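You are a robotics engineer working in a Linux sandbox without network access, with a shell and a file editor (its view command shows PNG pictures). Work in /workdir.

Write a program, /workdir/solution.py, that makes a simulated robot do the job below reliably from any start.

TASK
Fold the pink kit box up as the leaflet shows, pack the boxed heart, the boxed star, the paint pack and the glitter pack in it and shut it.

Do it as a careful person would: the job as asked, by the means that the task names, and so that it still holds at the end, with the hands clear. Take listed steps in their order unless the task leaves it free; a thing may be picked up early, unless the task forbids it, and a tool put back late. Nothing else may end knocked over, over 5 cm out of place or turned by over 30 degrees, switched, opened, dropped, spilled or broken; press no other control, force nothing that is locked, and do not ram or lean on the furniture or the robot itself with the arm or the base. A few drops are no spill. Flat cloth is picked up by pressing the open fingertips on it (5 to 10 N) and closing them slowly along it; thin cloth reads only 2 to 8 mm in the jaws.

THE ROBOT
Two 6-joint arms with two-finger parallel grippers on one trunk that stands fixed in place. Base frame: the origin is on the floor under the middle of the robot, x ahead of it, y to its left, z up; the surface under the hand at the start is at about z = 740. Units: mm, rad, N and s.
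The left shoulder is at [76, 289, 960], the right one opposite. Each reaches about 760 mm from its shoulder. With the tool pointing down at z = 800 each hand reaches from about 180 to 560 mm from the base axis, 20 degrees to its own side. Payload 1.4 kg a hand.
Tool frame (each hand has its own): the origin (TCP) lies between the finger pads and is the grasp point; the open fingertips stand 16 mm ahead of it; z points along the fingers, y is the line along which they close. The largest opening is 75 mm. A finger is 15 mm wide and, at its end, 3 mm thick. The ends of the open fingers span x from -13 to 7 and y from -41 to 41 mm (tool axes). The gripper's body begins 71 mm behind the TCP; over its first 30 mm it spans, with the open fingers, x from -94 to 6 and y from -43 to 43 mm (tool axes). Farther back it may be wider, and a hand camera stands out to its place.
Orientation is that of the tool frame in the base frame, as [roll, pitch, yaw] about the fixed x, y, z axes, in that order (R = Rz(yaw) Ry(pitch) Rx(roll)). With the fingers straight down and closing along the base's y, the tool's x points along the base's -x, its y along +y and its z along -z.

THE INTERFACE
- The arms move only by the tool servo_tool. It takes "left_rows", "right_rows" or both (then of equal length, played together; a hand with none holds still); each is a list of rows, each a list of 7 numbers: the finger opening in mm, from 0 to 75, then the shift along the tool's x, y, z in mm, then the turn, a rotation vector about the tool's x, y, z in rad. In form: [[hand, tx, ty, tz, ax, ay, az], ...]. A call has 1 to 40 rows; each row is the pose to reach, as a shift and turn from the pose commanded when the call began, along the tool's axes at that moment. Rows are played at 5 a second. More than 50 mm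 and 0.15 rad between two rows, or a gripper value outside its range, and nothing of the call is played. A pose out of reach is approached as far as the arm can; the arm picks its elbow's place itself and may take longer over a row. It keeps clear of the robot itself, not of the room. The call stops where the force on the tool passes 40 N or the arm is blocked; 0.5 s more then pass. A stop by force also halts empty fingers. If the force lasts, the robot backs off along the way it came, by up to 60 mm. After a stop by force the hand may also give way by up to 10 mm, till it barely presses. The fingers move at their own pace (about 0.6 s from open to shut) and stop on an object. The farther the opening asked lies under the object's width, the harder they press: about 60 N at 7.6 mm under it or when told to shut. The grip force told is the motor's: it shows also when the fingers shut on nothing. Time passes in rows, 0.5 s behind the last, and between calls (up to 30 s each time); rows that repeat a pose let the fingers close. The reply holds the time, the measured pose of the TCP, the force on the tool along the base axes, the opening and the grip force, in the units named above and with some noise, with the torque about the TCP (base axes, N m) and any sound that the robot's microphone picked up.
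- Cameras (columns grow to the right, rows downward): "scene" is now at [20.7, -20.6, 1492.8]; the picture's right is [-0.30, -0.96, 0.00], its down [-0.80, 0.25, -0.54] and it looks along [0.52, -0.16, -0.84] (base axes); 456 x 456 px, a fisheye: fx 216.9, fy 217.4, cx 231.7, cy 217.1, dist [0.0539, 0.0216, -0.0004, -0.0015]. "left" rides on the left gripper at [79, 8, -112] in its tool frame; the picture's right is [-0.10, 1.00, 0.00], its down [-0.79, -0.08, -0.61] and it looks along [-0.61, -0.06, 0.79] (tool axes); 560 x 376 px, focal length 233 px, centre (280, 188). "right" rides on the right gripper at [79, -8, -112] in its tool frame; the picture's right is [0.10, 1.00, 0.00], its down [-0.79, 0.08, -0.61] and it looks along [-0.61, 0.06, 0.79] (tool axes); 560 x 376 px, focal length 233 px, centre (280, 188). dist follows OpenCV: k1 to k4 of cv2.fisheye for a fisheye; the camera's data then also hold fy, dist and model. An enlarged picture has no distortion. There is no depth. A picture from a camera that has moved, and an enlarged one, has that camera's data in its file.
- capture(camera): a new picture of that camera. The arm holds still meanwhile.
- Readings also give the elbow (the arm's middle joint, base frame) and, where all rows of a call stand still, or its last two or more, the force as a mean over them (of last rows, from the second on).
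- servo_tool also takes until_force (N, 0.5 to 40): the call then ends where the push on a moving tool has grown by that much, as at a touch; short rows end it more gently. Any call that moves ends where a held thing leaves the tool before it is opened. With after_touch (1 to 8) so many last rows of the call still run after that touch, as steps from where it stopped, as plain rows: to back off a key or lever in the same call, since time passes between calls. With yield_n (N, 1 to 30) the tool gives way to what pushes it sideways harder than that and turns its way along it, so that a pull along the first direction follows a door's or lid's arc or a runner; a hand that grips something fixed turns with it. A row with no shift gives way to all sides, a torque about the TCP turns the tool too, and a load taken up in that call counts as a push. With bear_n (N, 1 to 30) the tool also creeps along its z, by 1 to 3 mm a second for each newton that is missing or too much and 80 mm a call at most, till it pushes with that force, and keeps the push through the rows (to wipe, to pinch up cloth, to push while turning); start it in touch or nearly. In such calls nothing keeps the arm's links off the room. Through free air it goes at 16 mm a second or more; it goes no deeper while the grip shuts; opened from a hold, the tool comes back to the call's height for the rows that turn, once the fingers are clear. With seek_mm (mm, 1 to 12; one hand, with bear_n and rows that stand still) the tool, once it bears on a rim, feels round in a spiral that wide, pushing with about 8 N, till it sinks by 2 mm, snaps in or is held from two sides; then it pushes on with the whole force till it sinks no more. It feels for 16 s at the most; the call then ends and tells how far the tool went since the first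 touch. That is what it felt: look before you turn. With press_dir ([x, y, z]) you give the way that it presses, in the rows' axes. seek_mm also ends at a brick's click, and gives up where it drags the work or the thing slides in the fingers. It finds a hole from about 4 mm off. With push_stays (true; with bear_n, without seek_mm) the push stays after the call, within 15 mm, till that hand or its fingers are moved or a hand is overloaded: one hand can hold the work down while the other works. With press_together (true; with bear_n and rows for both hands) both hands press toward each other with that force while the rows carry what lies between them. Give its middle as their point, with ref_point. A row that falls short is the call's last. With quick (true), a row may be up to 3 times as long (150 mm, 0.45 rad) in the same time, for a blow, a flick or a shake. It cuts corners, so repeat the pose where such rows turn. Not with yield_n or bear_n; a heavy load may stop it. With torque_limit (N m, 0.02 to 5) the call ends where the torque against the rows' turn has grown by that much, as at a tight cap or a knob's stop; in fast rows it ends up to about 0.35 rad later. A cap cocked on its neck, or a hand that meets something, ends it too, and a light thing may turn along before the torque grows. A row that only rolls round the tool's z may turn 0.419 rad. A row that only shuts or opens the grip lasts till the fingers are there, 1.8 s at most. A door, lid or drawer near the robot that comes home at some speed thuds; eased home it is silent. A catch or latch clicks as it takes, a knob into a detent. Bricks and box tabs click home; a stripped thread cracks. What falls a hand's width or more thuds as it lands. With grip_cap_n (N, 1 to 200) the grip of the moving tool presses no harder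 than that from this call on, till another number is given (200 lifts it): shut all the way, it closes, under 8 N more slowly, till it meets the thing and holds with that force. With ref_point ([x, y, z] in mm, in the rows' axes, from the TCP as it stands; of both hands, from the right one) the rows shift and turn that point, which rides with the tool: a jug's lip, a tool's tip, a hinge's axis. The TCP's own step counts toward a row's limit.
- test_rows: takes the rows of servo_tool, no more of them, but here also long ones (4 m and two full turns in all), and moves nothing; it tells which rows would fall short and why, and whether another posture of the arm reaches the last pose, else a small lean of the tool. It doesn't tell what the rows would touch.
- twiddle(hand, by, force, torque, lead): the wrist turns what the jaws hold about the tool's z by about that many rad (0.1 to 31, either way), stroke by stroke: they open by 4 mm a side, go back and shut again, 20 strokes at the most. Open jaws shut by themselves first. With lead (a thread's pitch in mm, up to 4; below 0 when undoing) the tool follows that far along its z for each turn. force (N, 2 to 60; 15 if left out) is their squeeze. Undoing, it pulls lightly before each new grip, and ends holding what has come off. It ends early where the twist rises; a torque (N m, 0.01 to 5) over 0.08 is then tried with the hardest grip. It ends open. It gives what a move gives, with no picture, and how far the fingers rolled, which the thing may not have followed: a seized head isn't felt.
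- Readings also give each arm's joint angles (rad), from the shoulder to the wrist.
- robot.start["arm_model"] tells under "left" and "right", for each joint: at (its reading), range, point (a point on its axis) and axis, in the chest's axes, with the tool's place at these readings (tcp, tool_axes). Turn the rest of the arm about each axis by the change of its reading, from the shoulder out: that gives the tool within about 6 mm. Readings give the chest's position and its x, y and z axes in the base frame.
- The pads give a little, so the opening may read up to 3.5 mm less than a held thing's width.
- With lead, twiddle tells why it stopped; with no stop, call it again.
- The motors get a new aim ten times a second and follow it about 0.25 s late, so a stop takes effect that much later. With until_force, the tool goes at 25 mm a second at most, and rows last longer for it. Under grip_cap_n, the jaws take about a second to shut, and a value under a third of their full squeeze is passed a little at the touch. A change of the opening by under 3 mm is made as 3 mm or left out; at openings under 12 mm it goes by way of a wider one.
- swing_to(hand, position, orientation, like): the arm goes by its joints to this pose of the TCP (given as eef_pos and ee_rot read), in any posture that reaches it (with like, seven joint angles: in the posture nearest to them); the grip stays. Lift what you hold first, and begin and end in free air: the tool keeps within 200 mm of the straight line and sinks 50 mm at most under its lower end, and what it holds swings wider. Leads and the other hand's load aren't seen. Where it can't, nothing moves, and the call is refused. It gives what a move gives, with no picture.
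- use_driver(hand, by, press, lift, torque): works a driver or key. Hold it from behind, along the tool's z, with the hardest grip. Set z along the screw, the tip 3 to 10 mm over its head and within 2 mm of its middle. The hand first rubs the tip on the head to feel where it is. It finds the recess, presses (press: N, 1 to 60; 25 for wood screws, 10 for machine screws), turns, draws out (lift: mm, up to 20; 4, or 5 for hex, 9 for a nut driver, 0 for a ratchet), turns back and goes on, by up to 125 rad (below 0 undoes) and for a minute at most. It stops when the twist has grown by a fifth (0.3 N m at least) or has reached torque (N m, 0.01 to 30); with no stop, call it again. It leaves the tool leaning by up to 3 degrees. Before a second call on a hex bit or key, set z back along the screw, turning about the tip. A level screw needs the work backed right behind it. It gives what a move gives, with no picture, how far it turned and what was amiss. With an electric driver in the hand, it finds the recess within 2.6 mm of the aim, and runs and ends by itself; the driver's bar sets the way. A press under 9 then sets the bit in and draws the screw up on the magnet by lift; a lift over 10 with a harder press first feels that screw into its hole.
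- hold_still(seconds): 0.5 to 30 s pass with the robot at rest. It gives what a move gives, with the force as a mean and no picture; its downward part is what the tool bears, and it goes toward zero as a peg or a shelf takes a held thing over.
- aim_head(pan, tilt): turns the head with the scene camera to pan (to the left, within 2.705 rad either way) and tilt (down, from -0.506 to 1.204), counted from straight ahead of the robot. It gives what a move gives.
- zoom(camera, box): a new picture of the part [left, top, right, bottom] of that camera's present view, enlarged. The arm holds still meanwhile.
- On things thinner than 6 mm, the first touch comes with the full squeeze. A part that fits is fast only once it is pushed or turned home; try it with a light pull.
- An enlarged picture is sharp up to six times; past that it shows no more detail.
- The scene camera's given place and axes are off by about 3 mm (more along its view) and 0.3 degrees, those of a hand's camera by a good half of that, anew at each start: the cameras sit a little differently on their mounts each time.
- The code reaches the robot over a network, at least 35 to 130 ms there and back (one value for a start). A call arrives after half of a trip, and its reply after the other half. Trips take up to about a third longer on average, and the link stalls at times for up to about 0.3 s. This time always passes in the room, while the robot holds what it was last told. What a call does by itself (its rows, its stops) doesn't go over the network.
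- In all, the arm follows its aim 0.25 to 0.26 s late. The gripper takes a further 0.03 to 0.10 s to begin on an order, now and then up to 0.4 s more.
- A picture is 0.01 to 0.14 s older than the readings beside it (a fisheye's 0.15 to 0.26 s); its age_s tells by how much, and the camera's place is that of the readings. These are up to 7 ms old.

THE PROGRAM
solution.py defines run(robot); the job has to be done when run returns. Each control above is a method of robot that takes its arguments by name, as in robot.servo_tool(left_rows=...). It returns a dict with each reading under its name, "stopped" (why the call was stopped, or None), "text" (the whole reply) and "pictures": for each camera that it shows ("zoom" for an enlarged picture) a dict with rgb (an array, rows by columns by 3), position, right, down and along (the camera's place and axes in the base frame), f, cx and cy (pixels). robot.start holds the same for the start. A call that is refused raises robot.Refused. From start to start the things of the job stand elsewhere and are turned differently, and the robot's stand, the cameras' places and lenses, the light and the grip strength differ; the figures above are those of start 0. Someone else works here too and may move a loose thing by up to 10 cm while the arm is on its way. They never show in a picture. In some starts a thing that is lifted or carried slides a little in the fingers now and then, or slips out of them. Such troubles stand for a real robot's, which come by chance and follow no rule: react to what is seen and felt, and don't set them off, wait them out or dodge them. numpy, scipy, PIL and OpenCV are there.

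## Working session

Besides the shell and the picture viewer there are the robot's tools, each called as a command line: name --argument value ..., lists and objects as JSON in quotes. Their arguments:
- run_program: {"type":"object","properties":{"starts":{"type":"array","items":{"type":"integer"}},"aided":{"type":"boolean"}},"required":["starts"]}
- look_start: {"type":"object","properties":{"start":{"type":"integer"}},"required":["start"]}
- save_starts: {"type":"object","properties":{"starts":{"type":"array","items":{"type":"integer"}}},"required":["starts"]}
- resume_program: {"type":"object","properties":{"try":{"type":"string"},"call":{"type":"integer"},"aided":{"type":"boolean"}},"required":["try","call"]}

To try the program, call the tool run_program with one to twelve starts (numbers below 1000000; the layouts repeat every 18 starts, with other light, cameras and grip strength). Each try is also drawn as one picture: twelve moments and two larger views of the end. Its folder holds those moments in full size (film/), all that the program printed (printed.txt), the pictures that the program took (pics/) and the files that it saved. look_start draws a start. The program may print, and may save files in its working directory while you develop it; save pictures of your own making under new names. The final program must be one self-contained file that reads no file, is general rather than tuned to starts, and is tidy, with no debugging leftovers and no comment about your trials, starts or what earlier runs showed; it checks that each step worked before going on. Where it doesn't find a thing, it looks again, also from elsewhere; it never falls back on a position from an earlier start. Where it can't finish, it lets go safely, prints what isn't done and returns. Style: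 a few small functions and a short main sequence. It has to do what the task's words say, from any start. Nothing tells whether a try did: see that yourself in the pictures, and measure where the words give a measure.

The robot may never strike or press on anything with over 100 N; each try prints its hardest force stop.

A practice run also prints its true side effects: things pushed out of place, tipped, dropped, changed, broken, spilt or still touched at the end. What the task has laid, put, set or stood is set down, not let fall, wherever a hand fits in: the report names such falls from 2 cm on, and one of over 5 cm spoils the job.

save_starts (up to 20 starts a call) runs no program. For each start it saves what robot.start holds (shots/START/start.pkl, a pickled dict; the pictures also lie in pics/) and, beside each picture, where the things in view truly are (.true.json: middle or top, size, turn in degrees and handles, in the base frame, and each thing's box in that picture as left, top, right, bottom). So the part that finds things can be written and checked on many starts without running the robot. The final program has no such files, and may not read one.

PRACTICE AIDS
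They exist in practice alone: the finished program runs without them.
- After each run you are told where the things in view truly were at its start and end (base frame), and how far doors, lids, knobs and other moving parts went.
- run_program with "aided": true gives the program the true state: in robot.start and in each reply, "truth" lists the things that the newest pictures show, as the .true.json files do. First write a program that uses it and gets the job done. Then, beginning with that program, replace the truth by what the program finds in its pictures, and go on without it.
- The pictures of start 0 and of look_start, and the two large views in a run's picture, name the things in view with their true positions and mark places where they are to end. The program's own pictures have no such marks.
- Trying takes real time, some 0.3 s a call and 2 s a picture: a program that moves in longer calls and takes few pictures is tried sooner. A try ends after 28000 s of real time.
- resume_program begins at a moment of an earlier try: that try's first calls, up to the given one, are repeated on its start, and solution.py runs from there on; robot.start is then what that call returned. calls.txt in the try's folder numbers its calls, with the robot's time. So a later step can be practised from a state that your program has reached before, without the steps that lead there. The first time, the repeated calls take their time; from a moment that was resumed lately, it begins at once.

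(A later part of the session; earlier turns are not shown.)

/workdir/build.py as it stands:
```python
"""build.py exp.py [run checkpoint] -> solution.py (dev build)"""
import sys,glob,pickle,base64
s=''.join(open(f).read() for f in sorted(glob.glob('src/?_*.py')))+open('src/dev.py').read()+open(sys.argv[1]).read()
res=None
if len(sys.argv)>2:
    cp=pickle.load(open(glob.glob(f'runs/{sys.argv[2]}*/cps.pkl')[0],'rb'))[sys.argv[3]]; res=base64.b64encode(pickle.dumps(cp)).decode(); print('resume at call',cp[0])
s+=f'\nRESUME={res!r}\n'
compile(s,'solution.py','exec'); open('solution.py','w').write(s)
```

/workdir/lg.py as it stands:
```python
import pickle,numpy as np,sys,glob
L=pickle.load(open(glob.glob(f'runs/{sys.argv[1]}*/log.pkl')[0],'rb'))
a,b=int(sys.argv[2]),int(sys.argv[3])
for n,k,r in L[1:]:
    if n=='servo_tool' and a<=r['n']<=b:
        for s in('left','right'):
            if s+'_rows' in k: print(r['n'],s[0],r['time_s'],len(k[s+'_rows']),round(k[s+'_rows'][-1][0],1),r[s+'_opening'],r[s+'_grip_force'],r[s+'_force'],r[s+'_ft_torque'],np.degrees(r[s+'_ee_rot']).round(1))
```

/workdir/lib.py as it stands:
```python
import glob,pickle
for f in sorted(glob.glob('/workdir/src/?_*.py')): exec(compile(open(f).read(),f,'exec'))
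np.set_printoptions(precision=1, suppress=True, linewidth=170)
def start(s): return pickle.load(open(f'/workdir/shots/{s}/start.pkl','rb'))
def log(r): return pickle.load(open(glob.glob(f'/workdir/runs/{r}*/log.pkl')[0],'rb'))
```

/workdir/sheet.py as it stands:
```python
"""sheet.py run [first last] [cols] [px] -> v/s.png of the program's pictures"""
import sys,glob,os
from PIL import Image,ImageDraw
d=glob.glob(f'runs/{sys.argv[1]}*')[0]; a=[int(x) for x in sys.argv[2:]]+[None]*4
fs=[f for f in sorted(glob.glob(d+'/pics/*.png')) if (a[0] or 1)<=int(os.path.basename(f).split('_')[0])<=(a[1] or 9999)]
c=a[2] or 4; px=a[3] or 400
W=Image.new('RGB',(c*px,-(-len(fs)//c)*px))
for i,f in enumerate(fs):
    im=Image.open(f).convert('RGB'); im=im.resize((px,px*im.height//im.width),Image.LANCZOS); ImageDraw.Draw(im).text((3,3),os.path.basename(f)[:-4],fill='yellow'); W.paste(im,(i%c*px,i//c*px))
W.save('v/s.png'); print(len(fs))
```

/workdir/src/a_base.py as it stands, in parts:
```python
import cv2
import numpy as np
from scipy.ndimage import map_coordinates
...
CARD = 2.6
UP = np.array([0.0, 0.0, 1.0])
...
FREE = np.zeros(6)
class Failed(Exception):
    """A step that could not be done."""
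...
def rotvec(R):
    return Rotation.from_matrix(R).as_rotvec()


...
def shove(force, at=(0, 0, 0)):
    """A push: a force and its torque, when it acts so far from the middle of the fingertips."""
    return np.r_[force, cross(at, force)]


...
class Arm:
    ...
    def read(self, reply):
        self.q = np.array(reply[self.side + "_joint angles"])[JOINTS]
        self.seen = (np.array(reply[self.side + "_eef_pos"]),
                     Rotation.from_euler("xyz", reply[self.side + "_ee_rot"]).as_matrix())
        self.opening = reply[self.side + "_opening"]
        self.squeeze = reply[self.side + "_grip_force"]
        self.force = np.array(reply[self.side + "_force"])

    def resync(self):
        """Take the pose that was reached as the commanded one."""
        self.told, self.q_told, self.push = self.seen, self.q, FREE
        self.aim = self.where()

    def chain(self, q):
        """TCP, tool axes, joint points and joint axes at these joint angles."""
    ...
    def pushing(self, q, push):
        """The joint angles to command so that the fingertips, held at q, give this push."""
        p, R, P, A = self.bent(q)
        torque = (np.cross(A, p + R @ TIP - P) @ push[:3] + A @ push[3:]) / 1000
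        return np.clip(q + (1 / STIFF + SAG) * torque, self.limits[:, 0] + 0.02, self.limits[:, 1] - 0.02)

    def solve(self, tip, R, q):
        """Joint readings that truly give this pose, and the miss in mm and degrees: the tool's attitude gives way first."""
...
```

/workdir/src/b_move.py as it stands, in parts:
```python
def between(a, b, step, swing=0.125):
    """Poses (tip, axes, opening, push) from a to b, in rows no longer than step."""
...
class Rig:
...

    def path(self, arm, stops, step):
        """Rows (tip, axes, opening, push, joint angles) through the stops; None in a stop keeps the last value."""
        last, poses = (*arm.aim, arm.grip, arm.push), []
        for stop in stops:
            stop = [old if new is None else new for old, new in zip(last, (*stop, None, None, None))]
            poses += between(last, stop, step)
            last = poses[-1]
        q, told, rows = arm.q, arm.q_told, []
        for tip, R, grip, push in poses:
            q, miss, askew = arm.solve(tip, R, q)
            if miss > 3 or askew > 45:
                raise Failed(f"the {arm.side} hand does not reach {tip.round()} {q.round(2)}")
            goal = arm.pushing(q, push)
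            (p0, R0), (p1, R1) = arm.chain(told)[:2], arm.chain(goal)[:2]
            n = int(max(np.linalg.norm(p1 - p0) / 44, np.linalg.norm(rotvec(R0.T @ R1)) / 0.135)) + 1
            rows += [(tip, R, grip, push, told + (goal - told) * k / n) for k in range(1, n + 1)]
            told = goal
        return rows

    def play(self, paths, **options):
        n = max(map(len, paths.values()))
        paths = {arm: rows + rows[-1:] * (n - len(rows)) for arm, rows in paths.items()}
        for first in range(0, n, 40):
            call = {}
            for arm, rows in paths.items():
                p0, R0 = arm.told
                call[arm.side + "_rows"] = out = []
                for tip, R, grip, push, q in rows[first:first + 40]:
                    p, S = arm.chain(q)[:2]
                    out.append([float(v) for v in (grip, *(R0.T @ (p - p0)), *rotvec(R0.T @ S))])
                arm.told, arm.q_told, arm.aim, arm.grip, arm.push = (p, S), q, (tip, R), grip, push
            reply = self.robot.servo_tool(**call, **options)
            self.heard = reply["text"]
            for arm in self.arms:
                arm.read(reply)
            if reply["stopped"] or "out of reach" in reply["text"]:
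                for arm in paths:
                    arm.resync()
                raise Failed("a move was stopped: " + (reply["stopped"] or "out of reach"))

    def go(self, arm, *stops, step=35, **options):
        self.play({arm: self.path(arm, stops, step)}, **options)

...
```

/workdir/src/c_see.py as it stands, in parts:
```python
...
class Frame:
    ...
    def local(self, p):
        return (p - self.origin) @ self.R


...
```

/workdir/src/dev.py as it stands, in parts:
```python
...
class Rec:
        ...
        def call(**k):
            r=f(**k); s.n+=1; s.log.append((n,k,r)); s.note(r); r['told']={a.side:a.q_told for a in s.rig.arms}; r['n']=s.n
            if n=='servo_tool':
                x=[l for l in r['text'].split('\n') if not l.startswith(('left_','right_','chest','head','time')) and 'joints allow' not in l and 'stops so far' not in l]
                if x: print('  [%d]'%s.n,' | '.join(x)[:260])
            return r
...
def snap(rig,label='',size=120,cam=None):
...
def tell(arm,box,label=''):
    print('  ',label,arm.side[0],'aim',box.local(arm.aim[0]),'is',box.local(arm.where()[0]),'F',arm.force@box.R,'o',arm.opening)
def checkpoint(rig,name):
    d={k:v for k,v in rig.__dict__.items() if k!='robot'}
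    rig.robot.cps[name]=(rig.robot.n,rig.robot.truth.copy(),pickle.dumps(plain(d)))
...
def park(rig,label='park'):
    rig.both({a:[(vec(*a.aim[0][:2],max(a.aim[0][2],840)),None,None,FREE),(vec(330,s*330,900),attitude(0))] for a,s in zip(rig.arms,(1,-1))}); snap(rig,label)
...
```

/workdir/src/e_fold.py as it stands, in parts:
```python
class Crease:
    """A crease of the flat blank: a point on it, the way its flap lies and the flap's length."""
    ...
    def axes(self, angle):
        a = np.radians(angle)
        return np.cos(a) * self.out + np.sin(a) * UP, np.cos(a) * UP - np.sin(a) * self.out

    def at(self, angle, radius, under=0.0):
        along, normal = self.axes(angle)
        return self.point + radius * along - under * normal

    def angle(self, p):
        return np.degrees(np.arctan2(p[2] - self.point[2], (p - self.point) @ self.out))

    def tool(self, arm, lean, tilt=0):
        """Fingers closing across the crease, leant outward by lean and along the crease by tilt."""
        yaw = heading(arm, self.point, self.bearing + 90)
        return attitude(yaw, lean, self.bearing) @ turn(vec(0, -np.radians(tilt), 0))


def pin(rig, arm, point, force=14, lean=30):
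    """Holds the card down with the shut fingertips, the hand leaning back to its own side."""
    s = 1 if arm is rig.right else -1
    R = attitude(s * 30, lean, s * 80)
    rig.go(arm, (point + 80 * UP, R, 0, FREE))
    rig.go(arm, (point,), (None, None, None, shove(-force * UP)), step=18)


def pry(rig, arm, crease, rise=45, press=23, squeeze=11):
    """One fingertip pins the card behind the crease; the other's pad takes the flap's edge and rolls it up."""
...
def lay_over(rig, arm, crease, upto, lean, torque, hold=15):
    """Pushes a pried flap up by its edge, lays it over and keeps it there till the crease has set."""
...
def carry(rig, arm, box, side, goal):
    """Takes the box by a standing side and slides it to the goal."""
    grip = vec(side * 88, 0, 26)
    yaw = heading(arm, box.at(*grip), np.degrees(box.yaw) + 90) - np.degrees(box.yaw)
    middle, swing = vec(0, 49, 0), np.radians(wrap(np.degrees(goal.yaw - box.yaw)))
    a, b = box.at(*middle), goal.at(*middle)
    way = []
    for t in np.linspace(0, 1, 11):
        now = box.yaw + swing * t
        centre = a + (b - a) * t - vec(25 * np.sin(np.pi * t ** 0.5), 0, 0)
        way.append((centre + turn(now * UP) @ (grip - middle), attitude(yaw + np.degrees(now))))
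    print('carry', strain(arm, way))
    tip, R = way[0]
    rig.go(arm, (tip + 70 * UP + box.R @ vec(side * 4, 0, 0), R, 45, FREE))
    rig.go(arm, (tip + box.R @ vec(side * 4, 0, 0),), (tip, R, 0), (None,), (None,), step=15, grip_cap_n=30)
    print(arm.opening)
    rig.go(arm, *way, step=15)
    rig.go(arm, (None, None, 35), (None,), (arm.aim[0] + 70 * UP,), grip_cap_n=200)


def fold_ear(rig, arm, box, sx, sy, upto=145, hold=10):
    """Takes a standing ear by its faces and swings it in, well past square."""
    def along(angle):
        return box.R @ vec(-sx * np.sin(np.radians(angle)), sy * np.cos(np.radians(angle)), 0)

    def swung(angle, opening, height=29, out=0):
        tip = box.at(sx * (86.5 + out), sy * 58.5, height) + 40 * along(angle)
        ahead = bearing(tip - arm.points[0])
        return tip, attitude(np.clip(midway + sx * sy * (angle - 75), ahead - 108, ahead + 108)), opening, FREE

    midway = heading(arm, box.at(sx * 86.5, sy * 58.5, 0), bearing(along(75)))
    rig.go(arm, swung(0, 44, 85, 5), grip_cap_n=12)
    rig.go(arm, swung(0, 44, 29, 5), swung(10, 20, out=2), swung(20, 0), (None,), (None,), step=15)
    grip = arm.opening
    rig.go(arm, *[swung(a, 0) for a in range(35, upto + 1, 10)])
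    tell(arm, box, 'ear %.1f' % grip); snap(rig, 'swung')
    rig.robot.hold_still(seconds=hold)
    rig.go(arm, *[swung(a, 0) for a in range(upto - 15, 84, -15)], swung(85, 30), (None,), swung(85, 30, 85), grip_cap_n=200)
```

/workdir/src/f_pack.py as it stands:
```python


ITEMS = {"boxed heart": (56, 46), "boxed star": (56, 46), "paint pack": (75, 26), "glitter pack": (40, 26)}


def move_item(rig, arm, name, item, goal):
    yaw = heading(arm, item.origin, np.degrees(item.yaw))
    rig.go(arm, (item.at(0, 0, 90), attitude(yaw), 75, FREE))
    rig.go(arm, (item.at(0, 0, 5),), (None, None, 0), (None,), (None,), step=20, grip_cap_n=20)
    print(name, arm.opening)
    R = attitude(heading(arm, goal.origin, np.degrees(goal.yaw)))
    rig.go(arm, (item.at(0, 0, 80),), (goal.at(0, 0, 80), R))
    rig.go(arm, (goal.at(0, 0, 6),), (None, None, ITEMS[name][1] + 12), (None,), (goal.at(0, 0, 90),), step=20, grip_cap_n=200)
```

```bash
cd /workdir && python3 lg.py 021 30 47 | cut -c1-110; python3 lg.py 021 83 94 | cut -c1-130; python3 sheet.py 021 1 999 4 400
```

```text
31 l 47.5 15 75.0 74.6 0.0 [-1.6, 1.3, -0.1] [-0.01, -0.06, 0.03] [178.4   2.9  78.3]
32 l 52.4 8 0.0 45.1 16.6 [0.3, -1.0, 0.7] [0.03, -0.03, -0.02] [178.6   2.8  77.9]
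33 l 56.9 18 0.0 45.1 16.3 [0.3, -0.2, 0.6] [0.03, 0.02, -0.03] [-177.6    1.9 -177.5]
34 l 60.0 11 58.0 58.0 0.1 [-0.9, -0.1, -1.4] [0.0, -0.04, 0.01] [-177.6    1.5 -177. ]
35 l 62.8 10 75.0 75.0 0.2 [-0.6, -0.4, 0.4] [0.01, -0.03, -0.04] [-175.4   -1.3 -109.3]
36 l 70.0 8 0.0 0.0 0.1 [0.1, 0.8, -0.2] [0.02, 0.0, -0.01] [-176.8   -1.7 -109.1]
37 l 73.4 13 0.0 0.0 0.0 [2.4, 0.6, -0.5] [0.02, 0.0, 0.07] [-177.6    1.8 -176.9]
38 l 76.7 11 58.0 57.8 0.1 [-3.0, 0.0, -1.4] [0.0, -0.02, -0.03] [-177.6    1.7 -177.2]
39 r 79.2 9 75.0 74.6 0.0 [3.9, 0.3, -0.2] [0.02, 0.04, 0.0] [-179.6    0.2 -110.4]
40 r 85.3 8 0.0 25.3 17.1 [-0.5, -0.3, 0.2] [-0.04, -0.01, 0.02] [-179.7    0.2 -109.9]
41 r 88.5 12 0.0 25.3 17.2 [2.3, 0.0, -0.1] [0.0, -0.01, 0.02] [-179.6    0.6 -173.4]
42 r 91.7 11 38.0 37.9 0.0 [-0.6, -0.4, -1.2] [-0.01, -0.04, -0.03] [-1.798e+02  1.000e-01 -1.739e+02]
43 r 95.3 14 75.0 75.0 0.2 [1.5, 1.0, 0.2] [-0.03, 0.0, -0.03] [-179.2    0.   -75.5]
44 r 101.4 8 0.0 25.2 16.7 [0.6, 0.1, -0.1] [0.0, -0.01, -0.02] [-1.794e+02  1.000e-01 -7.490e+01]
45 r 105.7 17 0.0 25.2 16.2 [0.7, -0.1, -0.5] [0.05, -0.03, 0.03] [-179.4    1.2 -173.4]
46 r 108.6 11 38.0 38.4 0.1 [1.9, -0.6, -1.2] [-0.01, -0.04, -0.04] [-179.7    0.4 -173.7]
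47 l 110.5 6 58.0 57.8 0.0 [1.0, 0.6, -0.3] [0.03, 0.01, -0.01] [-177.7    2.2 -177.1]
47 r 110.5 6 38.0 38.4 0.2 [3.5, -0.8, 1.2] [-0.01, -0.08, 0.02] [-179.8    0.8 -173.8]
83 l 226.0 7 45.0 45.4 0.1 [-2.8, 1.3, -0.2] [-0.01, 0.01, -0.04] [-176.7    0.4 -174.1]
84 l 228.3 8 0.0 20.4 0.0 [-0.6, 2.1, -1.0] [-0.05, -0.03, -0.02] [-176.6    0.5 -173.9]
85 l 233.4 21 0.0 2.4 29.1 [-4.5, 3.8, 0.5] [0.03, -0.04, 0.05] [178.4   4.9  93.4]
86 l 235.4 4 35.0 35.4 0.0 [-0.3, 0.4, -0.3] [-0.03, 0.0, 0.02] [176.4   6.2  92.5]
87 l 239.3 15 35.0 35.4 0.1 [4.0, -0.3, 0.9] [-0.04, 0.03, -0.04] [-178.     2.2 -177.4]
87 r 239.3 15 0.0 0.0 44.4 [-0.1, -0.1, -1.6] [0.01, 0.0, -0.04] [ 179.8    0.2 -173.9]
89 r 241.5 7 0.0 0.0 43.8 [0.0, -0.6, 0.6] [0.02, 0.04, -0.02] [ 158.8   21.6 -148.4]
90 r 244.1 9 0.0 0.0 43.7 [1.1, -0.1, 18.7] [0.08, 0.04, 0.03] [ 159.1   21.1 -148. ]
91 l 246.8 10 44.0 44.4 0.0 [-1.0, 1.5, 0.6] [-0.01, 0.02, -0.03] [-178.3   -2.7 -109.7]
92 l 249.1 8 0.0 26.5 0.3 [1.1, -0.3, 0.0] [-0.01, -0.02, -0.01] [-179.1   -2.6 -108.2]
93 l 250.8 24 0.0 2.6 19.4 [1.6, -0.3, 0.8] [-0.1, 0.01, -0.06] [-177.8   -2.5 -126. ]
10
```

View /workdir/v/s.png

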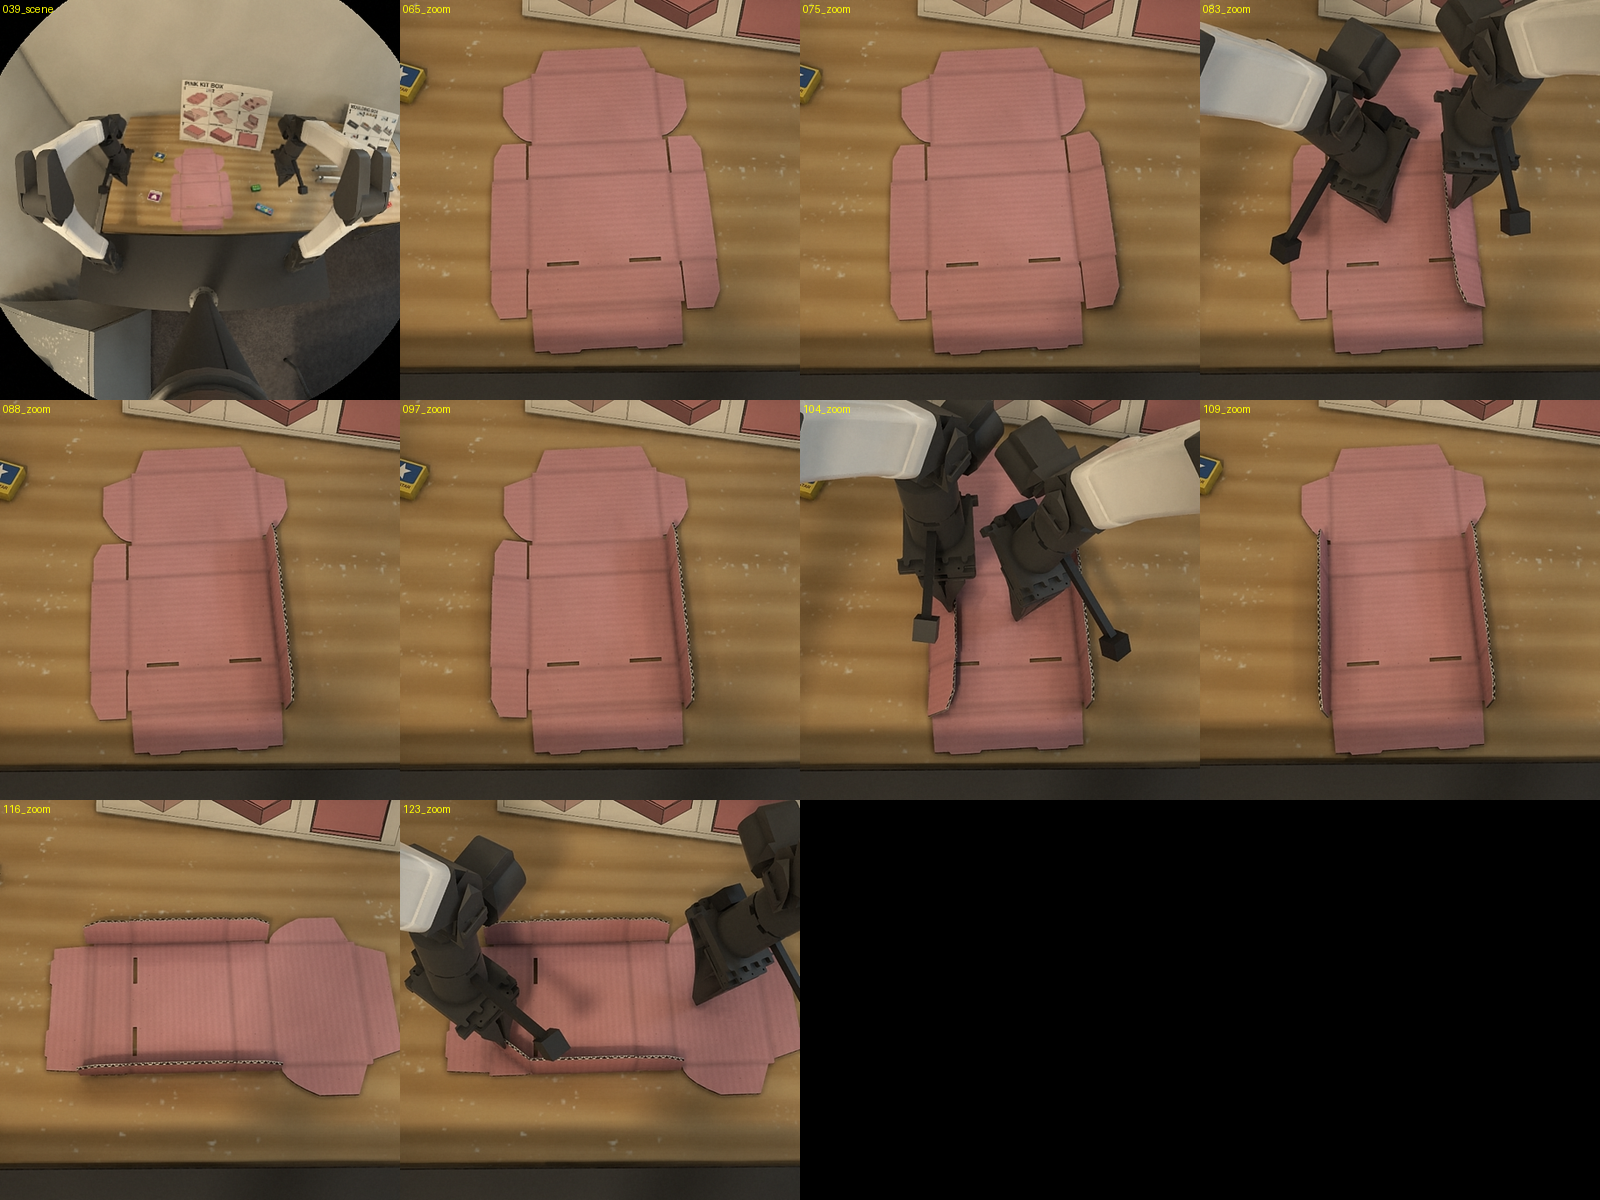

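```bash
cd /workdir
python3 - <<'E'
exec(open('lib.py').read())
for run,ns in(('021',(90,91,92,93)),('020',(47,48)),('018',(39,40))):
  for n,k,r in log(run)[1:]:
    if n=='servo_tool' and r['n'] in ns:
        print(run,r['n'],r['time_s'],[ (s[0],r[s+'_eef_pos'],r[s+'_force']) for s in('left','right')])
        if r['stopped']: print([l for l in r['text'].split('\n') if not l.startswith(('left_','right_','chest','head','time'))])
E
```

```text
021 90 244.1 [('l', [338.2, 326.4, 914.6], [1.1, 0.3, -0.2]), ('r', [390.7, -144.1, 755.2], [1.1, -0.1, 18.7])]
021 91 246.8 [('l', [294.5, 96.3, 847.6], [-1.0, 1.5, 0.6]), ('r', [390.0, -143.6, 755.1], [-0.4, -0.3, 17.3])]
021 92 249.1 [('l', [309.6, 92.4, 789.0], [1.1, -0.3, 0.0]), ('r', [389.9, -143.4, 755.1], [-0.2, -0.6, 16.4])]
021 93 250.8 [('l', [323.7, 84.6, 789.0], [1.6, -0.3, 0.8]), ('r', [389.9, -139.0, 759.5], [0.8, -0.3, 0.8])]
["left joints allow a turn about the tool's z of: [3.665, -0.524]", 'stops so far: 1, the hardest at 40 N', 'stopped in row 5 (right hand): the force on the tool passed its limit at 40 N (the readings are from after the stop); the commanded pose is now the measured one']
020 47 86.9 [('l', [362.6, 109.7, 757.4], [-0.2, 0.8, 8.0]), ('r', [330.4, -234.0, 906.2], [1.5, 1.2, 0.6])]
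020 48 88.8 [('l', [360.6, 108.7, 758.9], [1.2, -0.5, 1.4]), ('r', [330.5, -233.6, 906.1], [-0.7, 0.4, 0.0])]
["left joints allow a turn about the tool's z of: [2.793, -1.396]", 'stops so far: 1, the hardest at 40 N', 'stopped in row 6 (left hand): the force on the tool passed its limit at 40 N (the readings are from after the stop); the commanded pose is now the measured one']
018 39 71.2 [('l', [367.5, 32.2, 760.9], [1.5, -0.1, 16.9]), ('r', [382.2, -145.5, 802.2], [2.1, 0.2, 0.5])]
018 40 73.9 [('l', [368.6, 31.0, 765.2], [-1.4, 0.2, -0.4]), ('r', [384.9, -128.2, 752.8], [-1.0, -0.4, 0.7])]
["right joints allow a turn about the tool's z of: [2.094, -2.094]", 'stops so far: 1, the hardest at 40 N', 'stopped in row 8 (right hand): the force on the tool passed its limit at 40 N (the readings are from after the stop); the commanded pose is now the measured one']
```

```bash
cd /workdir && python3 - <<'E'
s=open('src/b_move.py').read()
a=s.index('    def path('); b=s.index('    def go(')
s=s[:a]+'''    def path(self, arm, stops, step):
        """Rows (tip, axes, opening, push, joint angles) through the stops; None in a stop keeps the last value."""
        last, poses = (*arm.aim, arm.grip, arm.push), []
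        for stop in stops:
            if len(stop) == 3 and stop[0] is None and stop[1] is None:
                poses += [last] * 2
            poses += between(last, [old if new is None else new for old, new in zip(last, (*stop, None, None, None))], step)
            last = poses[-1]
        q, told, rows = arm.q, arm.q_told, []
        for tip, R, grip, push in poses:
            q, miss, askew = arm.solve(tip, R, q)
            if miss > 3 or askew > 45:
                raise Failed(f"the {arm.side} hand does not reach {tip.round()}")
            goal = arm.pushing(q, push)
            (p0, R0), (p1, R1) = arm.chain(told)[:2], arm.chain(goal)[:2]
            n = int(max(np.linalg.norm(p1 - p0) / 44, np.linalg.norm(rotvec(R0.T @ R1)) / 0.135)) + 1
            rows += [(tip, R, grip, push, told + (goal - told) * k / n) for k in range(1, n + 1)]
            told = goal
        return rows

    def send(self, paths, **options):
        call = {}
        for arm, rows in paths.items():
            p0, R0 = arm.told
            call[arm.side + "_rows"] = out = []
            for tip, R, grip, push, q in rows:
                p, S = arm.chain(q)[:2]
                out.append([float(v) for v in (grip, *(R0.T @ (p - p0)), *rotvec(R0.T @ S))])
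            arm.told, arm.q_told, arm.aim, arm.grip, arm.push = (p, S), q, (tip, R), grip, push
        reply = self.robot.servo_tool(**call, **options)
        self.heard += reply["text"]
        for arm in self.arms:
            arm.read(reply)
        return reply

    def play(self, paths, **options):
        """Plays the rows; where a jolt stops a hand that is meant to press, it presses again and goes on."""
        n, done, jolts, self.heard = max(map(len, paths.values())), 0, 0, ""
        paths = {arm: rows + rows[-1:] * (n - len(rows)) for arm, rows in paths.items()}
        while done < n:
            reply = self.send({arm: rows[done:done + 40] for arm, rows in paths.items()}, **options)
            if not reply["stopped"] and "out of reach" not in reply["text"]:
                done += 40
                continue
            jolt = re.search(r"row (\\d+) \\((\\w+) hand\\): the force", reply["stopped"] or "")
            done = max(0, min(n - 1, done + int(jolt[1]) - 2)) if jolt else done
            meant = {arm: paths[arm][done][:4] if arm in paths else (*arm.aim, arm.grip, arm.push) for arm in self.arms}
            for arm in self.arms if reply["stopped"] else paths:
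                arm.resync()
            jolts += 1
            if not jolt or jolts > 3 or not meant[getattr(self, jolt[2])][3].any():
                raise Failed("a move was stopped: " + (reply["stopped"] or "out of reach"))
            for arm in sorted(self.arms, key=paths.__contains__):
                self.send({arm: self.path(arm, [meant[arm]], 10)})

'''+s[b:]
open('src/b_move.py','w').write(s)
s=open('src/a_base.py').read()
s=s.replace("import cv2\n","import re\n\nimport cv2\n",1)
open('src/a_base.py','w').write(s)
s=open('src/e_fold.py').read()
s=s.replace("(tip, R, 0), (None,), (None,), step=15, grip_cap_n=30)","(tip, R, 20), (None, None, 0), step=15, grip_cap_n=30)")
s=s.replace("swung(20, 0), (None,), (None,), step=15)","swung(20, 12), (None, None, 0), step=15)")
s=s.replace("swung(85, 30), (None,), swung(85, 30, 85)","(None, None, 30), swung(85, 30, 85)")
s+='''

def roll_front(rig, arm, box):
    """Raises the front wall and rolls its inner wall over the ears, one finger leading and the other backing."""
    front, top = Crease(box, 0, -61.5, -90, 94.5), Crease(box, 0, -58, -90, 42.5)
    top.point = box.at(0, -58, 46.5)

    def rolling(angle):
        lean = np.interp(angle, [120, 140, 200, 255], [30, 20, 20, 0])
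        lead, across = top.at(angle, 28, 3), -top.axes(-lean)[0]
        back = np.interp(angle, [115, 140, 160, 185, 270], [-45, -88, -88, -63, -61])
        opening = max(0, (box.local(lead)[1] - 1.5 - back) / np.cos(np.radians(lean)))
        half = (opening / 2 + 1.5) * across
        force = 8 * top.axes(angle)[1] if angle < 185 else 8 * np.cos(np.radians(angle)) * UP
        return lead - half, front.tool(arm, -lean), opening, shove(force, half)

    R = front.tool(arm, -35)
    rig.go(arm, (front.at(0, 110, -70), R, 0, FREE))
    rig.go(arm, (front.at(0, 108, -3),), step=15)
    rig.go(arm, (front.at(0, 87, -3),), *[(front.at(a, np.interp(a, [8, 40], [85, 77]), 3), R, 0, front.force(a + 20, 4))
                                        for a in range(8, 101, 8)], step=10)
    tell(arm, box, 'up'); snap(rig, 'up')
    for lo, hi in ((120, 160), (165, 190), (195, 230), (235, 270)):
        rig.go(arm, *map(rolling, range(lo, hi + 1, 5)), step=8)
        tell(arm, box, 'a%d' % hi); snap(rig)
    rig.go(arm, (None, None, 0), grip_cap_n=40)
    print(arm.opening, arm.squeeze); snap(rig, 'pinched')
    rig.go(arm, (None, None, 30), (arm.aim[0] + 70 * UP,), grip_cap_n=200)
'''
s=s.replace('''    def angle(self, p):''','''    def force(self, angle, size):
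        return shove(size * self.axes(angle)[1])

    def angle(self, p):''')
open('src/e_fold.py','w').write(s)
s=open('src/f_pack.py').read()
s=s.replace("(None, None, 0), (None,), (None,), step=20","(None, None, 0), step=20").replace("+ 12), (None,), (goal","+ 12), (goal")
open('src/f_pack.py','w').write(s)
E
cat > e3.py <<'E'
def experiment(rig):
    L,R=rig.arms
    for arm,other,sy in((L,R,-1),(R,L,1)):
        b=rig.box
        pin(rig,other,b.at(0,-sy*140,CARD))
        for sx in(1,-1): fold_ear(rig,arm,b,sx,sy)
        park(rig)
    checkpoint(rig,'ears')
    pry(rig,L,Crease(rig.box,0,-110,-90,46)); park(rig,'pried'); checkpoint(rig,'fpried')
    pin(rig,R,rig.box.at(0,20,CARD),20,35)
    roll_front(rig,L,rig.box); park(rig); checkpoint(rig,'front')
E
python3 build.py e3.py 021 turned
```

```text
resume at call 88
```

resume_program --try "021_start8" --call 88 --aided true

```text
start 8: the program ran to its end; ended at 389 s after 40 calls; force stops 1, the hardest at 40 N; side effects: order box left front ear is still touched; glitter pack was let fall 2 cm into its place; picture: runs/022_start8/film.png
truly, at the start (base frame, mm): pink kit box middle [373.0, 9.0, 741.0], turned -87.0 degrees; boxed heart middle [361.0, 209.0, 748.0], turned 75.0 degrees; pink kit box inside top [375.0, 9.0, 743.0], turned -87.0 degrees; boxed star middle [572.0, 210.0, 748.0], turned -112.0 degrees; paint pack middle [297.0, -260.0, 748.0], turned 64.0 degrees; glitter pack middle [399.0, -236.0, 748.0], turned -81.0 degrees; pink kit box right front ear middle [292.0, -105.0, 741.0], turned to -0.0 degrees (shut 90.0, open 0.0); pink kit box right side middle [379.0, -100.0, 741.0], turned to 0.0 degrees (shut 90.0, open 0.0); pink kit box front wall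 middle [289.0, 4.0, 741.0], turned to -0.0 degrees (shut 90.0, open 0.0); pink kit box wall top middle [263.0, 3.0, 741.0], turned to -0.0 degrees (shut 90.0, open 0.0); pink kit box inner wall middle [238.0, 2.0, 741.0], turned to 0.0 degrees (shut 90.0, open 0.0); pink kit box right back ear middle [463.0, -96.0, 741.0], turned to 0.0 degrees (shut 90.0, open 0.0); pink kit box back wall middle [458.0, 13.0, 741.0], turned to -0.0 degrees (shut 90.0, open 0.0); pink kit box right lid wing middle [544.0, -81.0, 741.0], turned to 0.0 degrees (shut 90.0, open 0.0); pink kit box left front ear middle [281.0, 113.0, 741.0], turned to -0.0 degrees (shut 90.0, open 0.0); pink kit box left side middle [368.0, 118.0, 741.0], turned to 0.0 degrees (shut 90.0, open 0.0)
truly, at the end (base frame, mm): pink kit box middle [385.0, 4.0, 742.0], turned -178.0 degrees; boxed heart middle [344.0, 317.0, 748.0], turned 180.0 degrees; pink kit box inside top [385.0, 2.0, 743.0], turned -178.0 degrees; boxed star middle [574.0, 276.0, 748.0], turned -110.0 degrees; paint pack middle [341.0, -395.0, 748.0], turned 0.0 degrees; glitter pack middle [440.0, -395.0, 748.0], turned -180.0 degrees; pink kit box wall top middle [382.0, 114.0, 742.0], turned to 6.5 degrees (shut 90.0, open 0.0); pink kit box inner wall middle [381.0, 139.0, 745.0], turned to -0.1 degrees (shut 90.0, open 0.0); pink kit box front wall middle [382.0, 88.0, 742.0], turned to 0.0 degrees (shut 90.0, open 0.0); pink kit box right front ear middle [322.0, 63.0, 768.0], turned to 85.4 degrees (shut 90.0, open 0.0); pink kit box left front ear middle [443.0, 57.0, 765.0], turned to 103.2 degrees (shut 90.0, open 0.0); pink kit box right side middle [295.0, 1.0, 764.0], turned to 82.1 degrees (shut 90.0, open 0.0); pink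 kit box left side middle [472.0, 6.0, 764.0], turned to 88.1 degrees (shut 90.0, open 0.0); pink kit box right back ear middle [322.0, -58.0, 767.0], turned to 85.4 degrees (shut 90.0, open 0.0); pink kit box left back ear middle [448.0, -55.0, 765.0], turned to 85.4 degrees (shut 90.0, open 0.0); pink kit box back wall middle [387.0, -80.0, 742.0], turned to -0.0 degrees (shut 90.0, open 0.0)
truly, parts that move: pink kit box right front ear turns from 90 (shut) to 0 (open) degrees: -0 at the start, -6.3 to 144.3 on the way, 85.4 at the end; pink kit box right side turns from 90 (shut) to 0 (open) degrees: 0 at the start, 0 to 137.5 on the way, 82.1 at the end; pink kit box front wall turns from 90 (shut) to 0 (open) degrees: -0 at the start, -1.1 to 0.5 on the way, 0 at the end; pink kit box wall top turns from 90 (shut) to 0 (open) degrees: -0 at the start, -0.2 to 6.5 on the way, 6.5 at the end; pink kit box inner wall turns from 90 (shut) to 0 (open) degrees: 0 at the start, -0.1 to 0.7 on the way, -0.1 at the end; pink kit box right back ear turns from 90 (shut) to 0 (open) degrees: 0 at the start, -6.3 to 143.9 on the way, 85.4 at the end; pink kit box back wall turns from 90 (shut) to 0 (open) degrees: -0 at the start, -1.1 to 0.4 on the way, -0 at the end; pink kit box right lid wing turns from 90 (shut) to 0 (open) degrees: 0 at the start, 0 to 0.2 on the way, 0.2 at the end
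   ear 2.6 l aim [ 63.6 -25.7  29. ] is [ 62.4 -24.4  31.8] F [-2.7  2.3  1.4] o 2.6
94 swung: box [387   2 742] -179 t0 | LS~82 RS=89 RF=144 BW=-1
   ear 2.2 l aim [-63.6 -25.7  29. ] is [-64.9 -29.4  28.5] F [-3.1  1.4  0.6] o 2.7
100 swung: box [387   2 742] -179 t0 | LS=90 RS~82 LF=145 RF~86
104 park: box [386   1 742] -179 t0 | LS~82 RS~82 LF~86 RF=86
   ear 2.6 r aim [63.6 25.7 29. ] is [64.  26.3 28.8] F [2.  1.4 0.2] o 2.6
110 swung: box [385   1 742] -179 t0 | LS=82 RS=90 LF=85 RF=86 RB=144 FW=-1
   ear 2.6 r aim [-63.6  25.7  29. ] is [-63.7  29.4  26.1] F [-2.   0.5  0. ] o 2.6
116 swung: box [385   0 742] -179 t0 | LS=90 RS~82 LF=85 RF=86 LB=144 RB=86
120 park: box [384   1 742] -179 t0 | LS~82 RS~82 LF~85 RF=86 LB~86 RB=86
  [122] stopped in row 3 (left hand): the force on the tool passed its limit at 40 N (the readings are from after the stop); the commanded pose is now the measured one
  [127] stopped in row 16 (left hand): the held thing left the tool; the commanded pose is now the measured one
Traceback (most recent call last):
  File "solution.py", line 618, in run
  File "solution.py", line 637, in experiment
  File "solution.py", line 443, in pry
  File "solution.py", line 208, in go
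  File "solution.py", line 203, in play
<run_path>.Failed: a move was stopped: stopped in row 16 (left hand): the held thing left the tool; the commanded pose is now the measured one

128 error: box [385   4 742] -178 t0 | LS=88 RS=82 LF=102 RF=85 LB=85 RB=85 WT=6
cps {'ears': 120}
```

```bash
cd /workdir; python3 lg.py 022 121 128 | cut -c1-130; python3 sheet.py 022 1 999 4 400
```

```text
121 l 371.5 9 74.5 74.0 0.0 [0.4, 0.9, 1.1] [0.09, 0.05, -0.04] [-173.8    1.  -176.4]
122 l 372.6 6 67.5 74.0 0.0 [0.0, -0.2, 0.6] [0.01, -0.04, 0.0] [-174.4    0.5 -176. ]
123 r 373.5 1 30.0 30.4 0.0 [2.0, 0.0, 0.3] [-0.01, 0.01, -0.02] [-179.6    0.4 -173.9]
124 l 374.6 2 74.5 74.0 0.1 [-0.7, 0.5, 9.9] [0.36, 0.04, 0.03] [-174.9    0.7 -175.9]
125 l 376.5 5 67.5 68.5 1.5 [0.1, 1.1, 9.9] [0.14, 0.04, -0.01] [-174.9    0.7 -176.1]
126 l 383.7 9 59.5 64.4 10.0 [0.7, -0.6, 26.3] [0.15, 0.15, -0.02] [-175.2    0.5 -176.2]
127 l 388.4 16 53.2 51.7 0.1 [-0.1, 0.2, 3.0] [-0.18, -0.2, -0.11] [ 1.495e+02 -1.000e-01 -1.770e+02]
8
```

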